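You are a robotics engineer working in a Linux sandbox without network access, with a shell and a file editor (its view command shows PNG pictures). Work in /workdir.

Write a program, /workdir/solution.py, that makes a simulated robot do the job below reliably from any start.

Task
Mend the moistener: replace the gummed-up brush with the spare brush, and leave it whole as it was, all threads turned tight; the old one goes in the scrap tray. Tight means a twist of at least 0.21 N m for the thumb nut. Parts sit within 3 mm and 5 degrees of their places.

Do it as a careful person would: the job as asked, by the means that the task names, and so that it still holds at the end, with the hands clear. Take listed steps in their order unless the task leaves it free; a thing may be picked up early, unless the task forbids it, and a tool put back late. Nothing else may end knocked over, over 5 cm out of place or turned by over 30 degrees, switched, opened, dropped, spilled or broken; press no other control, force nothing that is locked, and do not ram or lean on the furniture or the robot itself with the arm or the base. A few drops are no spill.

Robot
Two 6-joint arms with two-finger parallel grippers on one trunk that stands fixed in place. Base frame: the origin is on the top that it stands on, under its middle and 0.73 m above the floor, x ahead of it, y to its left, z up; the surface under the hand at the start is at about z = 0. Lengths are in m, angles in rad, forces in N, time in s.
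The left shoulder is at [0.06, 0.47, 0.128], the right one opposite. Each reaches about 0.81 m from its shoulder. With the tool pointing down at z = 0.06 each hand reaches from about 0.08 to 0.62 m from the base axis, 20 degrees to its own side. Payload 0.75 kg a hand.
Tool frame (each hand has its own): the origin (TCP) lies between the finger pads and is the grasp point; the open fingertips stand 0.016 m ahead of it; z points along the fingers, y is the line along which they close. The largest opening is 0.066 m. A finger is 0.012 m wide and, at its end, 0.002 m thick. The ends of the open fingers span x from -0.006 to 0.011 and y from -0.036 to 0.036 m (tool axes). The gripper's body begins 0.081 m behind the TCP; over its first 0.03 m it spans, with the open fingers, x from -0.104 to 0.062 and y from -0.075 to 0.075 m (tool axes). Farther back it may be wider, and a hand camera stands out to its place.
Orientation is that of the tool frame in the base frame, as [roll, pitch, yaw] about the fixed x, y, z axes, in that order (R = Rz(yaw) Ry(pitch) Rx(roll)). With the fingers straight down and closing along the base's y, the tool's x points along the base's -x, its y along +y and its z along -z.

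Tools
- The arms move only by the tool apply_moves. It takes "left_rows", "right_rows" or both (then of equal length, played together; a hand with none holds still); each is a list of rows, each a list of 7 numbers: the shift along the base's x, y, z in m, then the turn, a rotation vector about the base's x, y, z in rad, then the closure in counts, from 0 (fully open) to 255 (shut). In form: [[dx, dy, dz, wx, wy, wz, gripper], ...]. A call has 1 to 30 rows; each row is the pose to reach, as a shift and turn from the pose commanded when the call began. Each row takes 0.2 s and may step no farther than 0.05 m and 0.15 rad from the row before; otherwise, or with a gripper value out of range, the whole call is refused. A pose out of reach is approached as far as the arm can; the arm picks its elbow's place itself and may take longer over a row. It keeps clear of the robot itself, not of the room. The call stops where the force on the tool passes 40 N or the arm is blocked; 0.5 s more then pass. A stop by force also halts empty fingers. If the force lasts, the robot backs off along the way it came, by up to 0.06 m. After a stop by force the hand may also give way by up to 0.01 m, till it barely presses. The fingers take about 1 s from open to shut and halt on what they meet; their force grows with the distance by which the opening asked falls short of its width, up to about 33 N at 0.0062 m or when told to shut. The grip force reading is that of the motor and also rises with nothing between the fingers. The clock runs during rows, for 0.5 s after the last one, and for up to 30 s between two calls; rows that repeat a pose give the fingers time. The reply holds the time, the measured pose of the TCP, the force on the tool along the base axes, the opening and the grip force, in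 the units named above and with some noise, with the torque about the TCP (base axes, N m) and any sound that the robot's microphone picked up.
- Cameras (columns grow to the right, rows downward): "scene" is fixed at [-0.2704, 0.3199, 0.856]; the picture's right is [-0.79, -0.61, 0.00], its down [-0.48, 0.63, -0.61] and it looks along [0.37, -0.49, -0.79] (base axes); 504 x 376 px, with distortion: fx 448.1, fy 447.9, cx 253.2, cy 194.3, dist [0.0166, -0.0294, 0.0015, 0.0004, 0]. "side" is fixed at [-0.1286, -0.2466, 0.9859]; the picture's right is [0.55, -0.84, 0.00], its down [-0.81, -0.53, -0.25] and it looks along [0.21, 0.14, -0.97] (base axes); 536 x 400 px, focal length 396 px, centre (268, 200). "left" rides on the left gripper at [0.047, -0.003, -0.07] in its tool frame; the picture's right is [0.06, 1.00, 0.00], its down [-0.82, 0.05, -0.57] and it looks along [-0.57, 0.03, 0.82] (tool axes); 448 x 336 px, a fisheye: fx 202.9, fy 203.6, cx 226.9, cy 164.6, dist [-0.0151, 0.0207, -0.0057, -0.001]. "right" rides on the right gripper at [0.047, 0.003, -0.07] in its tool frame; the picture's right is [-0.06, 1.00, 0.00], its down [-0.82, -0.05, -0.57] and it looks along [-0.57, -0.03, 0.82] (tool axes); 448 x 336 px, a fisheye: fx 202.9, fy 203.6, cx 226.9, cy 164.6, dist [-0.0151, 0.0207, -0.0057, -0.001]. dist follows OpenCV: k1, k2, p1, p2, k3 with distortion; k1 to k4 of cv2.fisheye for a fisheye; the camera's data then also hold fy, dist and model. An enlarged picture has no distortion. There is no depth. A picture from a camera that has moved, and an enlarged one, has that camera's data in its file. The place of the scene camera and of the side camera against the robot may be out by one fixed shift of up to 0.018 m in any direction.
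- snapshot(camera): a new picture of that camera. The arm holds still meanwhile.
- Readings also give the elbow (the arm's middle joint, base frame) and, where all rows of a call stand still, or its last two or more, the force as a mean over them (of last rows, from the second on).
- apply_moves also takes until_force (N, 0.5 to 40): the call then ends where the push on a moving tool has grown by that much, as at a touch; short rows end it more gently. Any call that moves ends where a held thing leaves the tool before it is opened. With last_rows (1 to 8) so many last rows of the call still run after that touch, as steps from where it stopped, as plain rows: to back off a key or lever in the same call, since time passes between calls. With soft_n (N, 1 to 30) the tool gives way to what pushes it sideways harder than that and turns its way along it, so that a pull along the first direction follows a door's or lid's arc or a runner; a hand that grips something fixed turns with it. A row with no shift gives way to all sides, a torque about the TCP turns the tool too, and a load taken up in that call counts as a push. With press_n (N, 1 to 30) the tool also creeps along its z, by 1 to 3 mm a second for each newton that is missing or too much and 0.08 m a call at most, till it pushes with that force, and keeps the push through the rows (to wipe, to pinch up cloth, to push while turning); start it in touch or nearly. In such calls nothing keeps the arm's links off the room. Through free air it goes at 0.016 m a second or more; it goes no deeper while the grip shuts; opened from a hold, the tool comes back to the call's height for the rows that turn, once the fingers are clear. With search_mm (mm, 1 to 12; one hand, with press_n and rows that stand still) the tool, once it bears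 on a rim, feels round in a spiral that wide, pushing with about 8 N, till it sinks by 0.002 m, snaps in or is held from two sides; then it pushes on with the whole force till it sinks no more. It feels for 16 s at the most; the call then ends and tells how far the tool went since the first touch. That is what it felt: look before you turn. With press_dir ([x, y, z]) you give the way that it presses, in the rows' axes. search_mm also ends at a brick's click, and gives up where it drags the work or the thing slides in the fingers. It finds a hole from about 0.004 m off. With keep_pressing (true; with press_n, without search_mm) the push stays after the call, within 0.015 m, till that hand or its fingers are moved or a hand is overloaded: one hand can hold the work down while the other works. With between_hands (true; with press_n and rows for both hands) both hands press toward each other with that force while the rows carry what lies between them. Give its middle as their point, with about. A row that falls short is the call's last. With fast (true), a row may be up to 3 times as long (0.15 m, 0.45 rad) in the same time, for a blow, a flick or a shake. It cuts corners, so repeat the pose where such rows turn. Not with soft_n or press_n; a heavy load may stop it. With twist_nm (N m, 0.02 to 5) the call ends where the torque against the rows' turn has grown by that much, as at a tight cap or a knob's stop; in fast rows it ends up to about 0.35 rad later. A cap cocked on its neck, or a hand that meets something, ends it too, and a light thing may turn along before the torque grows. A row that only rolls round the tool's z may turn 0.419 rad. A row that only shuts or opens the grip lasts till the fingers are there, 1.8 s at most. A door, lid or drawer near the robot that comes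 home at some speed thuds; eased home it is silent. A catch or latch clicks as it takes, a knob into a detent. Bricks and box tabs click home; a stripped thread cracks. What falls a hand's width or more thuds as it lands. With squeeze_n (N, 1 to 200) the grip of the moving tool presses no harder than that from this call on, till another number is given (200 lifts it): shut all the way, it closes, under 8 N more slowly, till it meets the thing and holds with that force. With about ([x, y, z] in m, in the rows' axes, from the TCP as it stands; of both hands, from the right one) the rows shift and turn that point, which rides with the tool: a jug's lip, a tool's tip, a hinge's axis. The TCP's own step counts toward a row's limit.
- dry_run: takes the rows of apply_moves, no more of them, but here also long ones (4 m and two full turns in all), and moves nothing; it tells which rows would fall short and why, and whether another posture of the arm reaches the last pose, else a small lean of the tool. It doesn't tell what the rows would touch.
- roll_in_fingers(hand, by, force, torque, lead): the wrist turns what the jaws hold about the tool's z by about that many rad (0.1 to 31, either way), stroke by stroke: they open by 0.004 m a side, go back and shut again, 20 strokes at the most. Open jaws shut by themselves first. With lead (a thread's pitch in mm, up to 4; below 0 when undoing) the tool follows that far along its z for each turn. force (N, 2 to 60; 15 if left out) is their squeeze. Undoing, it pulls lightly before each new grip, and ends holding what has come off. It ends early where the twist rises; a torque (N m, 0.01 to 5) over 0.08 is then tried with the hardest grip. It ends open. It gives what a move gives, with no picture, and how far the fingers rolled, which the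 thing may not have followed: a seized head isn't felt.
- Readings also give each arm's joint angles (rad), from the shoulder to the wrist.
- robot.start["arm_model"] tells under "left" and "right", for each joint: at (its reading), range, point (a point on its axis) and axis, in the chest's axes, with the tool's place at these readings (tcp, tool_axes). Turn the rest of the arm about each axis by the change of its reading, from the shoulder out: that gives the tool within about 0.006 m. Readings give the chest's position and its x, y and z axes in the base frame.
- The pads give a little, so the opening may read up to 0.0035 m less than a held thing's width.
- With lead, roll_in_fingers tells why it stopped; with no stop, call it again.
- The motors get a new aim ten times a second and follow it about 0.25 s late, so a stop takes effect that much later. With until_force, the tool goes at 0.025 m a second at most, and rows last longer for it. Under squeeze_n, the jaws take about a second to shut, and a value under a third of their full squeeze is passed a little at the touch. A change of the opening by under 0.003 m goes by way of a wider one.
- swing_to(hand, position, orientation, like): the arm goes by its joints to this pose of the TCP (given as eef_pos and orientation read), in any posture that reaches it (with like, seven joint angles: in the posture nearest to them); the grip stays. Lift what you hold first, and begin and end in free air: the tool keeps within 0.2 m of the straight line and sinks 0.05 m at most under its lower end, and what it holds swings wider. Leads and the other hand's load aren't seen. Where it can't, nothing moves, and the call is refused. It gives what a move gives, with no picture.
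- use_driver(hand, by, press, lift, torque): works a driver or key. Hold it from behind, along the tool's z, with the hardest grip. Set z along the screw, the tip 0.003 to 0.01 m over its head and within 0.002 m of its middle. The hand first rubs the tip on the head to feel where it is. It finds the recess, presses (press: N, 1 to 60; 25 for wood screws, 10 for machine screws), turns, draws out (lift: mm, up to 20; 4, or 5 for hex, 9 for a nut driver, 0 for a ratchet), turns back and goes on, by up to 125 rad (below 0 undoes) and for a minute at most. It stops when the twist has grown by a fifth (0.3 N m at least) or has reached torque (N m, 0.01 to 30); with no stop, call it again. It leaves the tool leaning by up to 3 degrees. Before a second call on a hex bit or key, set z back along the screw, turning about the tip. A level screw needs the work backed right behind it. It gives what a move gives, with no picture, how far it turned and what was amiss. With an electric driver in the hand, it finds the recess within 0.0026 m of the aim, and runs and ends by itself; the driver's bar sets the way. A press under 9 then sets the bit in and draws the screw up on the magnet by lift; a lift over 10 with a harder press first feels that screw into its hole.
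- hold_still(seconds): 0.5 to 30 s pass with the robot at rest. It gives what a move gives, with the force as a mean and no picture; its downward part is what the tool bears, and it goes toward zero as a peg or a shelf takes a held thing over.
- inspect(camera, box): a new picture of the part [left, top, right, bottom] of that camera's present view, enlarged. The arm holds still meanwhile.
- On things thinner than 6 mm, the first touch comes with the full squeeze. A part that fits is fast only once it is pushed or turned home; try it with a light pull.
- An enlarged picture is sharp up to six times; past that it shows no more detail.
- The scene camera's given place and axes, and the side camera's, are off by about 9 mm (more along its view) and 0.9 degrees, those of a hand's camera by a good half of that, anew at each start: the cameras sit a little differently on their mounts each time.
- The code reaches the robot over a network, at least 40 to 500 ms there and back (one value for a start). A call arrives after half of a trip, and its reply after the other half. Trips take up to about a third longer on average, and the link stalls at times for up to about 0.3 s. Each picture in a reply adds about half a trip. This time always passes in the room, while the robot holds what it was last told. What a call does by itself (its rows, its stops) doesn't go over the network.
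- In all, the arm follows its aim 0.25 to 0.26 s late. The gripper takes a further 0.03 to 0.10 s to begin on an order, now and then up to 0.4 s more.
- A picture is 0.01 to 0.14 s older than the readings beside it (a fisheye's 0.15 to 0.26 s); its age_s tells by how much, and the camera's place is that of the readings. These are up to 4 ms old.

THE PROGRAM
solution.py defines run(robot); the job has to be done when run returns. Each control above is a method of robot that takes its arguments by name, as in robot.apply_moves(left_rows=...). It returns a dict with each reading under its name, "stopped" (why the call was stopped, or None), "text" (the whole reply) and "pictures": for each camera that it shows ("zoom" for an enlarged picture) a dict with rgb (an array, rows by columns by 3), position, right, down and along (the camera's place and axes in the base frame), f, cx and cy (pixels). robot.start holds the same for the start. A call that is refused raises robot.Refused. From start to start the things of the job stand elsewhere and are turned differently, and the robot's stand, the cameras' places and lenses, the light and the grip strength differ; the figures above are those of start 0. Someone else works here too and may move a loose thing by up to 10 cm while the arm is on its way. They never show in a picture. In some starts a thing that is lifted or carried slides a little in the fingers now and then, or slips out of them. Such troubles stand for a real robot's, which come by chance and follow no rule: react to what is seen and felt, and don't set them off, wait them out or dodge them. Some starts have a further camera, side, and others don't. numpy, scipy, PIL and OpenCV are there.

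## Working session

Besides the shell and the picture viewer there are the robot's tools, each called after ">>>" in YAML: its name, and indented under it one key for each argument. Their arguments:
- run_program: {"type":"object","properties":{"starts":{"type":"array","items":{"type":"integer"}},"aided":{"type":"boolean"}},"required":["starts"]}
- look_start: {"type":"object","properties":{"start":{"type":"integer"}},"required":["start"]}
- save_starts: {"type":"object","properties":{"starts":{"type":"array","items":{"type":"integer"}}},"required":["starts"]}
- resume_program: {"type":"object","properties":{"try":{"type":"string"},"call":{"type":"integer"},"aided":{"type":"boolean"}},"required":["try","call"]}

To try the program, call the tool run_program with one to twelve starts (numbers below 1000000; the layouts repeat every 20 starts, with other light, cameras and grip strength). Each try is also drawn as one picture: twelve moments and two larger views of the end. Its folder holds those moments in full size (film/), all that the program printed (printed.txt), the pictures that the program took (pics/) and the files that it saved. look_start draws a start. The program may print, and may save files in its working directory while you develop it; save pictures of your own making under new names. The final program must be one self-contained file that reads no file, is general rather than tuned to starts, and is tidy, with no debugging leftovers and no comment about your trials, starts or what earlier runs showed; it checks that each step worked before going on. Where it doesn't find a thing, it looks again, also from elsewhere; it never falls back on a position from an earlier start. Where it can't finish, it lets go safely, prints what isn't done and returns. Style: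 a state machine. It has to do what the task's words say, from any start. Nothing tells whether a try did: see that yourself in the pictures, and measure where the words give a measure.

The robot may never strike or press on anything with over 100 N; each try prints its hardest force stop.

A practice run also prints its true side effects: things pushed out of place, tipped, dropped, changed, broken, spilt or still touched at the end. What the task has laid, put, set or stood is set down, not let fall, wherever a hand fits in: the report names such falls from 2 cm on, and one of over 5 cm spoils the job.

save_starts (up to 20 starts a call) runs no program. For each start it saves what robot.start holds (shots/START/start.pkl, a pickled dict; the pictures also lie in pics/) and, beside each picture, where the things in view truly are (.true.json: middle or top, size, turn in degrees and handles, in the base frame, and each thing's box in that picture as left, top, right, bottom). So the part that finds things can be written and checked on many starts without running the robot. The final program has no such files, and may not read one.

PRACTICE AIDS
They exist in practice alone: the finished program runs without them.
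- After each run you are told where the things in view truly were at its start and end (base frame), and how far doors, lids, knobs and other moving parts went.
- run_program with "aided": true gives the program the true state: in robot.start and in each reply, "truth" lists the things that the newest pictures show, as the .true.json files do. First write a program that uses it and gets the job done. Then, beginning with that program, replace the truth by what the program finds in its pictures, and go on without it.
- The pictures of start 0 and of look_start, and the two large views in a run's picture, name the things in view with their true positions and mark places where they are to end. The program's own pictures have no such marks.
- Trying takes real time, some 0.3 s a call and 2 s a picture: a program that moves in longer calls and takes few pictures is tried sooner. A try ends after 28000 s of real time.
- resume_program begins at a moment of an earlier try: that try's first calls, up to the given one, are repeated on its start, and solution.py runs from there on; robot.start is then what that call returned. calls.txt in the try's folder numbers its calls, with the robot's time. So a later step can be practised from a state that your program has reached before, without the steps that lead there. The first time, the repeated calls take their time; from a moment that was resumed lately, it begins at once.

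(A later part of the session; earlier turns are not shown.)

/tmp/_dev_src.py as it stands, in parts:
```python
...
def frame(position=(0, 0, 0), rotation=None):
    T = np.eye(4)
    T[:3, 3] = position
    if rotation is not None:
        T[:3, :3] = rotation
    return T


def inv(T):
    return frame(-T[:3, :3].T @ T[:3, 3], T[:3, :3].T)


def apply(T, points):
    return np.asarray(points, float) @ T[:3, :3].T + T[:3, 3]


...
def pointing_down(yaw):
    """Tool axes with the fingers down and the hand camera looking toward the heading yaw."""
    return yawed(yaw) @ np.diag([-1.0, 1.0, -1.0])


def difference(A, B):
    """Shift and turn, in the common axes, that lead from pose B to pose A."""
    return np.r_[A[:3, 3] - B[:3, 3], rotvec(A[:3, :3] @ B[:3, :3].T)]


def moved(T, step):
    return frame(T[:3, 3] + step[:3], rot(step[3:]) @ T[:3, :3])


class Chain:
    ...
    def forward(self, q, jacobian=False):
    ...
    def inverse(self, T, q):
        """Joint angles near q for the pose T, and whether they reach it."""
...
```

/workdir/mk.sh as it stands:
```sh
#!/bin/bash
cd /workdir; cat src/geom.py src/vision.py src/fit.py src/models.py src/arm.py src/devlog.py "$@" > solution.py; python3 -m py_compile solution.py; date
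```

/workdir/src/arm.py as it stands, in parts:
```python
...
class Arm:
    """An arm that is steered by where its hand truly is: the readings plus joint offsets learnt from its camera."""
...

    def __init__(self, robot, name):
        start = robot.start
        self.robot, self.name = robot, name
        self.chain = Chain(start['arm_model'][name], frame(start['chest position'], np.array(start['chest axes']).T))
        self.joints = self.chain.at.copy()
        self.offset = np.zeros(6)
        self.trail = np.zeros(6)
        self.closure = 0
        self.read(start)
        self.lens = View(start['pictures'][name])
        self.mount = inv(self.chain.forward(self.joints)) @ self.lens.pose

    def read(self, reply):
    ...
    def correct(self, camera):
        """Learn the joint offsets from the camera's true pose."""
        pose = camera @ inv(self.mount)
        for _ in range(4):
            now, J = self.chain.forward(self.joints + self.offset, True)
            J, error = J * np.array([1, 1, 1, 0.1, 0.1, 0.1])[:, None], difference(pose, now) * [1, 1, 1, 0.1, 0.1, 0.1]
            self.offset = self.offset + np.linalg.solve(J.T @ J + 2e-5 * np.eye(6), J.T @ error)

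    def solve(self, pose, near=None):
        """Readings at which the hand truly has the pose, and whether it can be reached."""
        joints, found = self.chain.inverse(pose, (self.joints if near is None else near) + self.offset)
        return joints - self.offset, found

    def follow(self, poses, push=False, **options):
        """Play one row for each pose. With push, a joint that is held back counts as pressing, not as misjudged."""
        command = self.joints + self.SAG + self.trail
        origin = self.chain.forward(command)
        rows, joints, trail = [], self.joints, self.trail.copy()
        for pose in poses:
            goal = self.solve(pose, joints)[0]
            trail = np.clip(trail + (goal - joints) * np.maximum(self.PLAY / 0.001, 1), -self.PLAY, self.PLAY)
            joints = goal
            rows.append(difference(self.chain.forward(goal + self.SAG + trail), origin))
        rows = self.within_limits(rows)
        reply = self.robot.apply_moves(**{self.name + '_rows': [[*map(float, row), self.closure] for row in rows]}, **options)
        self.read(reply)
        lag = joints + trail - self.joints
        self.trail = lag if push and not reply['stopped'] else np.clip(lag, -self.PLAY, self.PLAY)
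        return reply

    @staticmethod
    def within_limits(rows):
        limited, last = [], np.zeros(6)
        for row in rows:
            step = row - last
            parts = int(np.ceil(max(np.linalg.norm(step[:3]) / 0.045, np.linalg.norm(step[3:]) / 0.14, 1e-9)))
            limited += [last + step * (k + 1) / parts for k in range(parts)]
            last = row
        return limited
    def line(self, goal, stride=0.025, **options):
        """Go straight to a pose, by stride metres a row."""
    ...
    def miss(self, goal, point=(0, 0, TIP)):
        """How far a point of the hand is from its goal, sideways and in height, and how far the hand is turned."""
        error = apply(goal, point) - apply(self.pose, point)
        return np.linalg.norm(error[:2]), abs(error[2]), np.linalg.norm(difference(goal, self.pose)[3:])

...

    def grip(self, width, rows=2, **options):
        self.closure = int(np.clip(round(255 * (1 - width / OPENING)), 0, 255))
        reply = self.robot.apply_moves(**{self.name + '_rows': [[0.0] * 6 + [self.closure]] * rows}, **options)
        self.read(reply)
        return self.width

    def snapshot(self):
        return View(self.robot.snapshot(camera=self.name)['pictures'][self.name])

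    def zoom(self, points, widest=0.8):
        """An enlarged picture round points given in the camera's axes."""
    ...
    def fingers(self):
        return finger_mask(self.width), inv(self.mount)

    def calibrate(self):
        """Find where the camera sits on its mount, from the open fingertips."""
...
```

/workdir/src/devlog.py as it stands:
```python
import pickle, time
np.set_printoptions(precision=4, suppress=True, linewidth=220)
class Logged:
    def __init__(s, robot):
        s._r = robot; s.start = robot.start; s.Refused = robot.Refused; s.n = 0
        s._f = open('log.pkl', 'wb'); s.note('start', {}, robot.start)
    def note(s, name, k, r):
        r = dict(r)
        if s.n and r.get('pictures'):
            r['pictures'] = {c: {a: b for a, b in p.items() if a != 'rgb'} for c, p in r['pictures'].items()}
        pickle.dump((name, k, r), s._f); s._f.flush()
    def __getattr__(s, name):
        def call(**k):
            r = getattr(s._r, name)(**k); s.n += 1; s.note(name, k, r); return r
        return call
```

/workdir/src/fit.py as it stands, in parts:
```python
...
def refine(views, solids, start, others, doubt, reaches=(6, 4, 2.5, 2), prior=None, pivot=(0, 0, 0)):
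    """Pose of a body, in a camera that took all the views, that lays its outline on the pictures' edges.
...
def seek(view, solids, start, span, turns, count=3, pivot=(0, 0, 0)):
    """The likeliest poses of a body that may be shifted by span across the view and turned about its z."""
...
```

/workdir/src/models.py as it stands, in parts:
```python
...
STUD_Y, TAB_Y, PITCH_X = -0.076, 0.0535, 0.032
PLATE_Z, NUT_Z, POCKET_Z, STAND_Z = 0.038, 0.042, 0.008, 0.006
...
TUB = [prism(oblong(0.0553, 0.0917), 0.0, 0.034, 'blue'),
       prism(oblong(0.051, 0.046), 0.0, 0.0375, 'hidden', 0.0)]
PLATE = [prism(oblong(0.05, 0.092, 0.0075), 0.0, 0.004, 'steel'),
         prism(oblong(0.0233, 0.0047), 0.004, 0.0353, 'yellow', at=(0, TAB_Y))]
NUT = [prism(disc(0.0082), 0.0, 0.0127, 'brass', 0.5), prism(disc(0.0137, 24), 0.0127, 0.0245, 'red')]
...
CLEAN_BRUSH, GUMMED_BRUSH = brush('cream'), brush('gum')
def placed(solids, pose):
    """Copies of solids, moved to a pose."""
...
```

```bash
cd /workdir; python3 - <<'E'
s=open('src/arm.py').read()
a=s.index("    SAG = "); b=s.index("    def __init__")
s=s[:a]+'''    SAG = np.array([0.0, -0.014, -0.011, 0.0, -0.001, 0.0])        # command minus reading, friction aside
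    PLAY = np.array([0.002, 0.019, 0.006, 0.002, 0.002, 0.002])    # how far a moving joint trails its command
    STICK = np.array([0.005, 0.030, 0.016, 0.007, 0.010, 0.008])   # the most that a resting joint does

'''+s[b:]
s=s.replace("        self.closure = 0\n","        self.command = self.joints + self.SAG\n        self.closure = 0\n")
a=s.index("    def follow("); b=s.index("    @staticmethod")
s=s[:a]+'''    def play(self, rows, push=False, **options):
        """Send rows and keep track of the commanded pose. With push, a joint that lags is taken to press on something."""
        reply = self.robot.apply_moves(**{self.name + '_rows': [[*map(float, row), self.closure] for row in rows]}, **options)
        joints, command = self.joints, self.command
        for row in rows:
            command = self.chain.inverse(moved(self.chain.forward(self.command), np.asarray(row)), command)[0]
        self.read(reply)
        self.trail = self.trail + (command - self.command) - (self.joints - joints)
        self.command = command
        if reply['stopped'] or not push:
            self.trail = np.clip(self.trail, -self.PLAY, self.PLAY)
            self.command = self.joints + self.SAG + np.clip(command - self.joints - self.SAG, -self.STICK, self.STICK)
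        return reply

    def follow(self, poses, **options):
        """Play one row for each pose, leading each joint by what its friction will take."""
        origin = self.chain.forward(self.command)
        rows, joints, trail = [], self.joints, self.trail
        for pose in poses:
            goal = self.solve(pose, joints)[0]
            trail = np.clip(trail + (goal - joints) * self.PLAY / 0.002, -self.PLAY, self.PLAY)
            joints = goal
            rows.append(difference(self.chain.forward(self.command + goal - self.joints + trail - self.trail), origin))
        return self.play(self.within_limits(rows), **options)

    def roll(self, angle, rise=0.0, stride=0.4, **options):
        """Turn the wrist about the tool's own axis, counterclockwise seen from above, after a shift upward."""
        axis = -self.chain.forward(self.command)[:3, 2]
        count = int(np.ceil(abs(angle) / stride))
        rows = [np.r_[0, 0, rise, axis * angle * k / count] for k in range(0 if rise else 1, count + 1)]
        return self.play(rows + rows[-1:], **options)

'''+s[b:]
s=s.replace('''        reply = self.robot.apply_moves(**{self.name + '_rows': [[0.0] * 6 + [self.closure]] * rows}, **options)
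        self.read(reply)
''','''        self.play([np.zeros(6)] * rows, push=True, **options)
''').replace("rows=2, **options","rows=1, **options")
open('src/arm.py','w').write(s)
E
cat > common.py <<'E'
def setup(robot):
    T={t['name']:t for t in robot.start['truth']}
    M=frame([*T['keeper plate']['centre'][:2],0])
    return T,M,Arm(robot,'left'),Arm(robot,'right')
def moist(plate=True,nut=0.0,mid=GUMMED_BRUSH):
    S=list(TUB)
    if plate: S+=placed(PLATE,frame([0,0,PLATE_Z]))
    if nut is not None: S+=placed(NUT,frame([0,STUD_Y,NUT_Z+nut]))
    for x,b in((-1,CLEAN_BRUSH),(0,mid),(1,CLEAN_BRUSH)):
        if b: S+=placed(b,frame([x*PITCH_X,0,POCKET_Z]))
    return S
def look(A,M,S,wide=False):
    T0=inv(A.camera)@M; hand=[A.fingers()]; before=A.pose
    views=[A.snapshot()]
    starts=seek(views[0],S,T0,0.03,(-.06,0,.06),pivot=(0,0,.04)) if wide else [T0]
    T1,q=max([refine(views,S,t,lambda p:hand,[.01]*3+[.1]*3,(12,8,6,4,3) if wide else (6,4,3),pivot=(0,0,.04)) for t in starts],key=lambda x:x[1])
    views.append(A.zoom(apply(T1,np.vstack([s.corners for s in S]))))
    T1,q=refine(views,S,T1,lambda p:hand,[.01]*3+[.1]*3,(3,2,2),pivot=(0,0,.04))
    A.correct(M@inv(T1)); print('look %.2f'%q,difference(A.pose,before)*1000,A.offset*1000)
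def settle(A,G,n=5,tol=(0.0007,0.0015,0.01)):
    e=[]
    for i in range(n):
        A.line(G,0.025 if i==0 else 0.012); e.append(difference(A.pose,G)[:3]*1000)
        if (np.array(A.miss(G))<tol).all(): break
    print('   settle',' '.join('(%.1f %.1f %.1f)'%tuple(x) for x in e),'rot',(difference(A.pose,G)[3:]*1000).round())
def tr(robot,name,cam='scene'):
    return [(t['centre'],t['yaw'],t['tilt'],t['foot_top_z']) for t in robot.snapshot(camera=cam)['truth'] if name in t['name']]
def state(A,tag=''):
    r=A.reply; n=A.name
    print(tag,'t',r['t'],'pos',A.pose[:3,3],'zaxis',A.pose[:3,2].round(3),'F',A.force,'M',r[n+'_moment'],'w',A.width,r[n+'_grip_force'],'lag',((A.command-A.joints-A.SAG)*1000).round(),r['stopped'],{k:v for k,v in r.items() if 'sound' in k or 'heard' in k})
E
cat > exp5.py <<'E'
def run(robot):
    robot=Logged(robot); T,M,L,R=setup(robot)
    L.line(frame([0.25,0.42,0.25],pointing_down(0)))
    at=lambda z,yaw=np.pi/2: M@frame([0,STUD_Y,z],pointing_down(yaw))
    R.line(at(0.17)); R.calibrate(); look(R,M,moist(),True)
    y0=0.6
    settle(R,at(0.10,y0)); look(R,M,moist()); R.grip(0.04)
    rise=0
    for k in range(26):
        settle(R,at(0.074+rise,y0),4,(0.001,0.0015,0.015))
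        R.grip(0.022); state(R,'grip'); z0=R.pose[2,3]
        try: R.roll(np.pi,0.005,push=True)
        except robot.Refused as e:
            print('refused',e); R.roll(np.pi,0.005,0.14,push=True)
        state(R,'rolled')
        R.play([np.r_[0,0,0.012,0,0,0]]*2,push=True); state(R,'pulled')
        t=tr(robot,'nut','right'); print(k,t)
        if R.pose[2,3]-z0>0.005: break
        rise=t[0][3][0]-0.042
        R.play([np.r_[0,0,-0.015,0,0,0]],push=True)
        R.grip(0.04)
        try: R.roll(-np.pi)
        except robot.Refused: R.roll(-np.pi,0,0.14)
    R.line(at(0.13,y0+np.pi)); print(tr(robot,'nut','right')); R.line(at(0.13)); look(R,M,moist(nut=None))
E
./mk.sh common.py exp5.py
```

```text
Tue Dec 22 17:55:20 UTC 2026
```

>>> run_program:
  starts: [2]
  aided: true

```text
start 2: the program ran to its end; ended at 121 s after 96 calls; force stops 0; side effects: none; picture: runs/008_start2/film.png
truly, at the start (base frame, m): clean brush middle [0.208, 0.05, 0.044], turned -90.0 degrees; spare brush middle [0.358, -0.159, 0.042], turned -76.0 degrees; clean brush middle [0.272, 0.05, 0.044], turned -90.0 degrees; keeper plate middle [0.24, 0.05, 0.056], turned -90.0 degrees; thumb nut middle [0.24, -0.026, 0.055], turned -90.0 degrees; gummed-up brush middle [0.24, 0.05, 0.044], turned -90.0 degrees; wet scrap top [0.23, 0.29, 0.004], turned -90.0 degrees; brush stand middle [0.358, -0.159, 0.01], turned -76.0 degrees; scrap tray middle [0.23, 0.29, 0.02], turned -90.0 degrees; leaflet middle [0.589, -0.022, 0.133], turned -80.0 degrees
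truly, at the end (base frame, m): clean brush middle [0.208, 0.05, 0.044], turned -90.0 degrees; spare brush middle [0.358, -0.159, 0.042], turned -76.0 degrees; clean brush middle [0.272, 0.05, 0.044], turned -90.0 degrees; keeper plate middle [0.24, 0.05, 0.056], turned -90.0 degrees; thumb nut middle [0.24, -0.026, 0.06], turned 90.0 degrees; gummed-up brush middle [0.24, 0.05, 0.044], turned -90.0 degrees; wet scrap top [0.23, 0.29, 0.004], turned -90.0 degrees; brush stand middle [0.358, -0.159, 0.01], turned -76.0 degrees; scrap tray middle [0.23, 0.29, 0.02], turned -90.0 degrees; leaflet middle [0.589, -0.022, 0.133], turned -80.0 degrees
 6.   2.  -1.   3.] None {}
rolled t 78.5 pos [ 0.235  -0.0281  0.0775] zaxis [-0.015 -0.016 -1.   ] F [3.3 7.7 0.3] M [-0.67, 0.08, -0.01] w 0.0265 28.8 lag [ -2. -25.  -7.  -4.  -6.  -2.] None {}
pulled t 79.5 pos [ 0.235  -0.0282  0.0798] zaxis [-0.017 -0.021 -1.   ] F [ -7.5  -9.3 -25.8] M [0.26, 0.06, -0.03] w 0.0266 29.0 lag [ -2. -36. -22.  -5.  14.   6.] None {}
5 [([0.24, -0.026, 0.059], -90.0, 0, [0.046, 0.071])]
   settle (-0.3 0.9 -0.4) (0.1 1.0 -1.6) (-0.0 0.5 -0.3) rot [-0. -1.  0.]
grip t 88.2 pos [ 0.2387 -0.0254  0.0779] zaxis [-0.002  0.003 -1.   ] F [ 4.6  12.48 -0.86] M [-0.47, 0.1, -0.01] w 0.0268 25.7 lag [ -3. -27.   9.  -4.   3.   1.] None {}
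rolled t 90.9 pos [ 0.2356 -0.0276  0.0788] zaxis [-0.012 -0.008 -1.   ] F [ 4.9 15.8 -5.5] M [-0.35, 0.19, -0.09] w 0.0267 25.6 lag [ -5. -29.  -1. -10.   2.  -5.] None {}
pulled t 91.9 pos [ 0.2353 -0.0283  0.0816] zaxis [-0.014 -0.015 -1.   ] F [ -4.1   0.4 -24.5] M [0.41, -0.05, -0.01] w 0.0268 25.8 lag [ -6. -38. -20. -10.  21.   2.] None {}
6 [([0.24, -0.026, 0.059], 91.0, 0, [0.047, 0.072])]
   settle (-0.1 -1.9 2.0) (-0.0 -0.2 -1.0) rot [-4. -1.  1.]
grip t 99.6 pos [ 0.2395 -0.0249  0.0781] zaxis [ 0.003  0.001 -1.   ] F [-3.78 -8.16  1.47] M [-0.01, -0.08, -0.05] w 0.0266 28.4 lag [-0. 13. -4.  6. -0.  2.] None {}
rolled t 102.3 pos [ 0.2348 -0.0279  0.0786] zaxis [-0.018 -0.02  -1.   ] F [-0.5 -0.9 10.5] M [-0.51, 0.32, -0.04] w 0.0265 28.5 lag [ -3.   6.  -8.  -6. -17.  -2.] None {}
pulled t 103.3 pos [ 0.2349 -0.0279  0.0787] zaxis [-0.02  -0.026 -0.999] F [ -9.  -15.5 -16.7] M [0.42, 0.1, -0.09] w 0.0265 28.9 lag [ -2.  -8. -24.  -7.   8.   4.] None {}
7 [([0.24, -0.026, 0.06], -90.0, 0, [0.047, 0.072])]
   settle (-0.9 -0.3 -1.3) rot [ 2.  2. -3.]
grip t 110.9 pos [ 0.2381 -0.026   0.0779] zaxis [ 0.     0.005 -1.   ] F [ 4.97 13.43 -0.19] M [-0.34, 0.01, 0.08] w 0.0266 25.4 lag [ -4. -18.  -4.  -0.   6.   3.] None {}
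rolled t 113.5 pos [ 0.2366 -0.0271  0.079 ] zaxis [-0.009 -0.004 -1.   ] F [-4.4 -4.7 -8.2] M [0.24, 0.1, -0.18] w 0.0266 25.3 lag [ -4. -23.  -9.  -7.   5.  -8.] None {}
pulled t 114.6 pos [ 0.236  -0.0277  0.0838] zaxis [-0.013 -0.014 -1.   ] F [ -7.3  -8.1 -23.9] M [0.39, 0.03, -0.07] w 0.0267 25.5 lag [ -5. -32. -18.  -8.  13.   0.] None {}
8 [([0.24, -0.026, 0.06], 90.0, 0, [0.048, 0.073])]
[([0.24, -0.026, 0.06], 90.0, 0, [0.048, 0.073])]
look 0.80 [ 1.1934 -2.1179 -0.4078 12.6747 -9.1707 -8.9505] [  56.3806    6.9168    6.6157 -128.6208  -29.5201   51.6086]
```

```bash
cd /workdir; d=$(ls -d runs/* | tail -1); echo $d; head -22 $d/printed.txt | cut -c1-230; grep '^[0-9]' $d/printed.txt; tail -14 $d/printed.txt | cut -c1-230; tail -2 $d/calls.txt
```

```text
runs/008_start2
look 0.80 [   1.7815    5.5699   -4.7663  -29.5855 -100.2313   23.6363] [  43.7132   16.7264   -7.0271 -104.2769  -16.1022   24.057 ]
   settle (-1.2 -0.1 -5.8) (0.6 -1.1 -5.6) (0.7 -0.1 0.3) rot [ 2. -0. -5.]
look 0.79 [ -2.7281   1.8578   1.09   -12.7244 -16.5798  -1.3144] [  58.807    22.3363  -19.8405 -124.8863   -3.0342   45.0652]
   settle (-1.9 -0.1 2.9) (0.0 -0.5 -1.8) (1.0 0.5 -0.2) (1.3 0.3 0.4) rot [-1. -1. -3.]
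grip t 19.2 pos [ 0.2399 -0.0247  0.0747] zaxis [ 0.001  0.006 -1.   ] F [ 6.92 16.22 -0.41] M [-0.51, -0.11, 0.04] w 0.0266 25.8 lag [  1. -21.   5.  -3.   3.   2.] None {}
rolled t 21.8 pos [ 0.2346 -0.0283  0.0756] zaxis [-0.011 -0.015 -1.   ] F [ 1.6  9.9 -0.8] M [-0.56, 0.19, -0.02] w 0.0266 25.2 lag [ -5. -22.  -7.  -7.  -7.   1.] None {}
pulled t 22.9 pos [ 0.2347 -0.0283  0.0778] zaxis [-0.014 -0.018 -1.   ] F [ -7.5  -9.2 -24.2] M [0.34, 0.03, -0.03] w 0.0266 25.6 lag [ -5. -32. -25.  -9.  16.   6.] None {}
0 [([0.24, -0.026, 0.055], 90.0, 0, [0.043, 0.068])]
   settle (-0.1 -0.5 1.3) rot [ 3. -3. -0.]
grip t 30.0 pos [ 0.2389 -0.0251  0.0749] zaxis [-0.002  0.003 -1.   ] F [-5.01 -7.87  0.87] M [0.45, -0.1, -0.03] w 0.0264 29.1 lag [-1. 15. -4. -0.  4.  6.] None {}
rolled t 32.6 pos [ 0.2355 -0.0274  0.0754] zaxis [-0.015 -0.017 -1.   ] F [-6.5 -7.9  0.4] M [-0.05, -0.21, -0.1] w 0.0263 28.6 lag [ -3.   5.  -5.  -6. -11.   0.] None {}
pulled t 33.7 pos [ 0.2357 -0.0274  0.0756] zaxis [-0.018 -0.026 -1.   ] F [ -7.8 -11.  -15.4] M [0.39, -0.09, -0.05] w 0.0263 28.3 lag [ -4. -12. -17.  -6.   9.   7.] None {}
1 [([0.24, -0.026, 0.056], -90.0, 0, [0.044, 0.069])]
   settle (0.2 -0.7 -3.5) (-0.1 -0.8 0.1) rot [-2.  1. -3.]
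grip t 41.6 pos [ 0.2385 -0.0256  0.0772] zaxis [-0.001 -0.    -1.   ] F [ 1.13  3.74 -3.57] M [-0.02, 0.2, -0.02] w 0.0265 25.7 lag [  0. -22.  -2.  -1.  -1.  -0.] None {}
rolled t 44.2 pos [ 0.2358 -0.0276  0.0781] zaxis [-0.011 -0.012 -1.   ] F [-2. -3. -5.] M [0.06, 0.12, -0.15] w 0.0265 25.5 lag [ -1. -26. -11.  -6.  -3.  -0.] None {}
pulled t 45.3 pos [ 0.2356 -0.0278  0.0816] zaxis [-0.013 -0.019 -1.   ] F [ -6.6  -9.1 -24.5] M [0.31, 0.02, -0.01] w 0.0265 25.9 lag [ -2. -36. -24.  -6.  12.   4.] None {}
2 [([0.24, -0.026, 0.057], 90.0, 0, [0.044, 0.069])]
   settle (-0.1 1.9 1.7) (0.2 -0.3 -1.6) (0.5 -0.8 -1.5) (0.1 -0.3 -0.3) rot [-0.  1. -1.]
grip t 54.6 pos [ 0.2391 -0.0252  0.0759] zaxis [-0.004  0.002 -1.   ] F [ 0.34  1.61 -5.2 ] M [0.29, 0.09, -0.07] w 0.027 25.9 lag [  1. -25.   1.   1.  -1.  -2.] None {}
rolled t 57.3 pos [ 0.2356 -0.0277  0.0768] zaxis [-0.015 -0.013 -1.   ] F [ 1.7  9.7 -0.2] M [-0.41, 0.22, -0.02] w 0.0269 26.2 lag [ -2. -28.  -9.  -5.  -6.  -5.] None {}
pulled t 58.3 pos [ 0.2355 -0.0282  0.0793] zaxis [-0.016 -0.016 -1.   ] F [ -4.2  -5.7 -25.3] M [0.39, 0.16, -0.11] w 0.027 25.6 lag [ -2. -36. -29.  -6.  18.  -1.] None {}
0 [([0.24, -0.026, 0.055], 90.0, 0, [0.043, 0.068])]
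1 [([0.24, -0.026, 0.056], -90.0, 0, [0.044, 0.069])]
2 [([0.24, -0.026, 0.057], 90.0, 0, [0.044, 0.069])]
3 [([0.24, -0.026, 0.057], -90.0, 0, [0.045, 0.07])]
4 [([0.24, -0.026, 0.058], 90.0, 0, [0.045, 0.07])]
5 [([0.24, -0.026, 0.059], -90.0, 0, [0.046, 0.071])]
6 [([0.24, -0.026, 0.059], 91.0, 0, [0.047, 0.072])]
7 [([0.24, -0.026, 0.06], -90.0, 0, [0.047, 0.072])]
8 [([0.24, -0.026, 0.06], 90.0, 0, [0.048, 0.073])]
pulled t 91.9 pos [ 0.2353 -0.0283  0.0816] zaxis [-0.014 -0.015 -1.   ] F [ -4.1   0.4 -24.5] M [0.41, -0.05, -0.01] w 0.0268 25.8 lag [ -6. -38. -20. -10.  21.   2.] None {}
6 [([0.24, -0.026, 0.059], 91.0, 0, [0.047, 0.072])]
   settle (-0.1 -1.9 2.0) (-0.0 -0.2 -1.0) rot [-4. -1.  1.]
grip t 99.6 pos [ 0.2395 -0.0249  0.0781] zaxis [ 0.003  0.001 -1.   ] F [-3.78 -8.16  1.47] M [-0.01, -0.08, -0.05] w 0.0266 28.4 lag [-0. 13. -4.  6. -0.  2.] None {}
rolled t 102.3 pos [ 0.2348 -0.0279  0.0786] zaxis [-0.018 -0.02  -1.   ] F [-0.5 -0.9 10.5] M [-0.51, 0.32, -0.04] w 0.0265 28.5 lag [ -3.   6.  -8.  -6. -17.  -2.] None {}
pulled t 103.3 pos [ 0.2349 -0.0279  0.0787] zaxis [-0.02  -0.026 -0.999] F [ -9.  -15.5 -16.7] M [0.42, 0.1, -0.09] w 0.0265 28.9 lag [ -2.  -8. -24.  -7.   8.   4.] None {}
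7 [([0.24, -0.026, 0.06], -90.0, 0, [0.047, 0.072])]
   settle (-0.9 -0.3 -1.3) rot [ 2.  2. -3.]
grip t 110.9 pos [ 0.2381 -0.026   0.0779] zaxis [ 0.     0.005 -1.   ] F [ 4.97 13.43 -0.19] M [-0.34, 0.01, 0.08] w 0.0266 25.4 lag [ -4. -18.  -4.  -0.   6.   3.] None {}
rolled t 113.5 pos [ 0.2366 -0.0271  0.079 ] zaxis [-0.009 -0.004 -1.   ] F [-4.4 -4.7 -8.2] M [0.24, 0.1, -0.18] w 0.0266 25.3 lag [ -4. -23.  -9.  -7.   5.  -8.] None {}
pulled t 114.6 pos [ 0.236  -0.0277  0.0838] zaxis [-0.013 -0.014 -1.   ] F [ -7.3  -8.1 -23.9] M [0.39, 0.03, -0.07] w 0.0267 25.5 lag [ -5. -32. -18.  -8.  13.   0.] None {}
8 [([0.24, -0.026, 0.06], 90.0, 0, [0.048, 0.073])]
[([0.24, -0.026, 0.06], 90.0, 0, [0.048, 0.073])]
look 0.80 [ 1.1934 -2.1179 -0.4078 12.6747 -9.1707 -8.9505] [  56.3806    6.9168    6.6157 -128.6208  -29.5201   51.6086]
95 121.2 s snapshot
96 121.4 s inspect
```

```bash
cd /workdir && ls && wc -l src/*.py *.py && cat src/geom.py src/vision.py
```

```text
__pycache__
an1.py
an2.py
an3.py
an4.py
common.py
dev.py
dims.py
exp1.py
exp2.py
exp3.py
exp4.py
exp5.py
fing.py
fing2.py
mk.sh
mont.py
pics
runs
shots
solution.py
src
start0
tools_list.py
  152 src/arm.py
   15 src/devlog.py
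  238 src/fit.py
   89 src/geom.py
   52 src/models.py
   57 src/vision.py
   20 an1.py
    7 an2.py
   13 an3.py
   18 an4.py
   30 common.py
   30 dev.py
   64 dims.py
   32 exp1.py
   39 exp2.py
    8 exp3.py
   33 exp4.py
   24 exp5.py
   36 fing.py
   11 fing2.py
   15 mont.py
  657 solution.py
   12 tools_list.py
 1652 total
import numpy as np
import cv2
from scipy import ndimage
from scipy.spatial.transform import Rotation

# ---------------------------------------------------------------- geometry

def rot(vector):
    return cv2.Rodrigues(np.asarray(vector, float))[0]


def rotvec(matrix):
    return Rotation.from_matrix(matrix[:3, :3]).as_rotvec()


def frame(position=(0, 0, 0), rotation=None):
    T = np.eye(4)
    T[:3, 3] = position
    if rotation is not None:
        T[:3, :3] = rotation
    return T


def inv(T):
    return frame(-T[:3, :3].T @ T[:3, 3], T[:3, :3].T)


def apply(T, points):
    return np.asarray(points, float) @ T[:3, :3].T + T[:3, 3]


def unit(v):
    v = np.asarray(v, float)
    return v / np.maximum(np.linalg.norm(v, axis=-1, keepdims=True), 1e-12)


def yawed(angle):
    return rot([0, 0, angle])


def pointing_down(yaw):
    """Tool axes with the fingers down and the hand camera looking toward the heading yaw."""
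    return yawed(yaw) @ np.diag([-1.0, 1.0, -1.0])


def difference(A, B):
    """Shift and turn, in the common axes, that lead from pose B to pose A."""
    return np.r_[A[:3, 3] - B[:3, 3], rotvec(A[:3, :3] @ B[:3, :3].T)]


def moved(T, step):
    return frame(T[:3, 3] + step[:3], rot(step[3:]) @ T[:3, :3])


class Chain:
    """Kinematics of one arm, from the robot's own description."""
    JOINTS = [0, 1, 3, 4, 5, 6]

    def __init__(self, model, chest):
        pick = lambda key: np.array(model[key], float)[self.JOINTS]
        self.at, self.range = pick('at'), pick('range')
        self.points = apply(chest, pick('point'))
        self.axes = unit(pick('axis') @ chest[:3, :3].T)
        axes = Rotation.from_matrix(np.array(model['tool_axes']).T).as_matrix()
        self.home = chest @ frame(model['tcp'], axes)

    def forward(self, q, jacobian=False):
        T, lines = np.eye(4), []
        for point, axis, angle in zip(self.points, self.axes, q - self.at):
            lines.append((apply(T, point), T[:3, :3] @ axis))
            R = rot(axis * angle)
            T = T @ frame(point - R @ point, R)
        T = T @ self.home
        if not jacobian:
            return T
        return T, np.array([np.r_[np.cross(a, T[:3, 3] - p), a] for p, a in lines]).T

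    def inverse(self, T, q):
        """Joint angles near q for the pose T, and whether they reach it."""
        q = np.array(q, float)
        for _ in range(60):
            now, J = self.forward(q, True)
            error = difference(T, now)
            if np.abs(error).max() < 1e-6:
                return q, True
            step = J.T @ np.linalg.solve(J @ J.T + 1e-6 * np.eye(6), error)
            step *= min(1.0, 0.3 / max(np.abs(step).max(), 1e-9))
            q = np.clip(q + step, self.range[:, 0], self.range[:, 1])
        return q, False

# ---------------------------------------------------------------- cameras

class View:
    """One picture with its lens; pose is the camera's place in the base frame as the robot reports it."""

    def __init__(self, picture):
        self.rgb = np.asarray(picture['rgb'])
        self.height, self.width = self.rgb.shape[:2]
        axes = np.array([picture['right'], picture['down'], picture['along']], float).T
        self.pose = frame(picture['position'], Rotation.from_matrix(axes).as_matrix())
        self.focal = np.array([picture['f'], picture.get('fy', picture['f'])], float)
        self.centre = np.array([picture['cx'], picture['cy']], float)
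        self.fisheye = picture.get('model') == 'fisheye'
        self.dist = np.array(picture.get('dist', [0.0] * 5), float)
        self.log = np.log(self.rgb.astype(np.float32) + 16.0)

    def project(self, points):
        """Pixels of points given in the camera's axes."""
        x, y, z = np.moveaxis(np.asarray(points, float), -1, 0)
        k = self.dist
        if self.fisheye:
            radius = np.maximum(np.hypot(x, y), 1e-12)
            a = np.arctan2(radius, z)
            scale = a * (1 + k[0] * a ** 2 + k[1] * a ** 4 + k[2] * a ** 6 + k[3] * a ** 8) / radius
            u, v = x * scale, y * scale
        else:
            z = np.maximum(z, 1e-4)
            x, y = x / z, y / z
            r2 = np.minimum(x * x + y * y, 1.5)
            scale = 1 + k[0] * r2 + k[1] * r2 ** 2 + k[4] * r2 ** 3
            u = x * scale + 2 * k[2] * x * y + k[3] * (r2 + 2 * x * x)
            v = y * scale + k[2] * (r2 + 2 * y * y) + 2 * k[3] * x * y
        return np.stack([u, v], -1) * self.focal + self.centre

    def rays(self, pixels):
        """Unit rays, in the camera's axes, through pixels."""
        pixels = np.asarray(pixels, float)
        plain = (pixels - self.centre) / self.focal
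        for _ in range(6):
            angle = np.maximum(np.linalg.norm(plain, axis=-1, keepdims=True), 1e-9)
            if self.fisheye:
                rays = np.concatenate([plain / angle * np.sin(angle), np.cos(angle)], -1)
            else:
                rays = unit(np.concatenate([plain, np.ones_like(angle)], -1))
            plain = plain + (pixels - self.project(rays)) / self.focal
        return rays

    def shows(self, pixels, margin=2.0):
        inside = (pixels > margin).all(-1) & (pixels < np.array([self.width, self.height]) - 1 - margin).all(-1)
        if self.fisheye:
            inside &= np.linalg.norm((pixels - self.centre) / self.focal, axis=-1) < 1.08
        return inside

    def sample(self, image, pixels):
        pixels = np.asarray(pixels, np.float32)
        return cv2.remap(image, pixels[..., 0], pixels[..., 1], cv2.INTER_LINEAR, borderMode=cv2.BORDER_REPLICATE)
```

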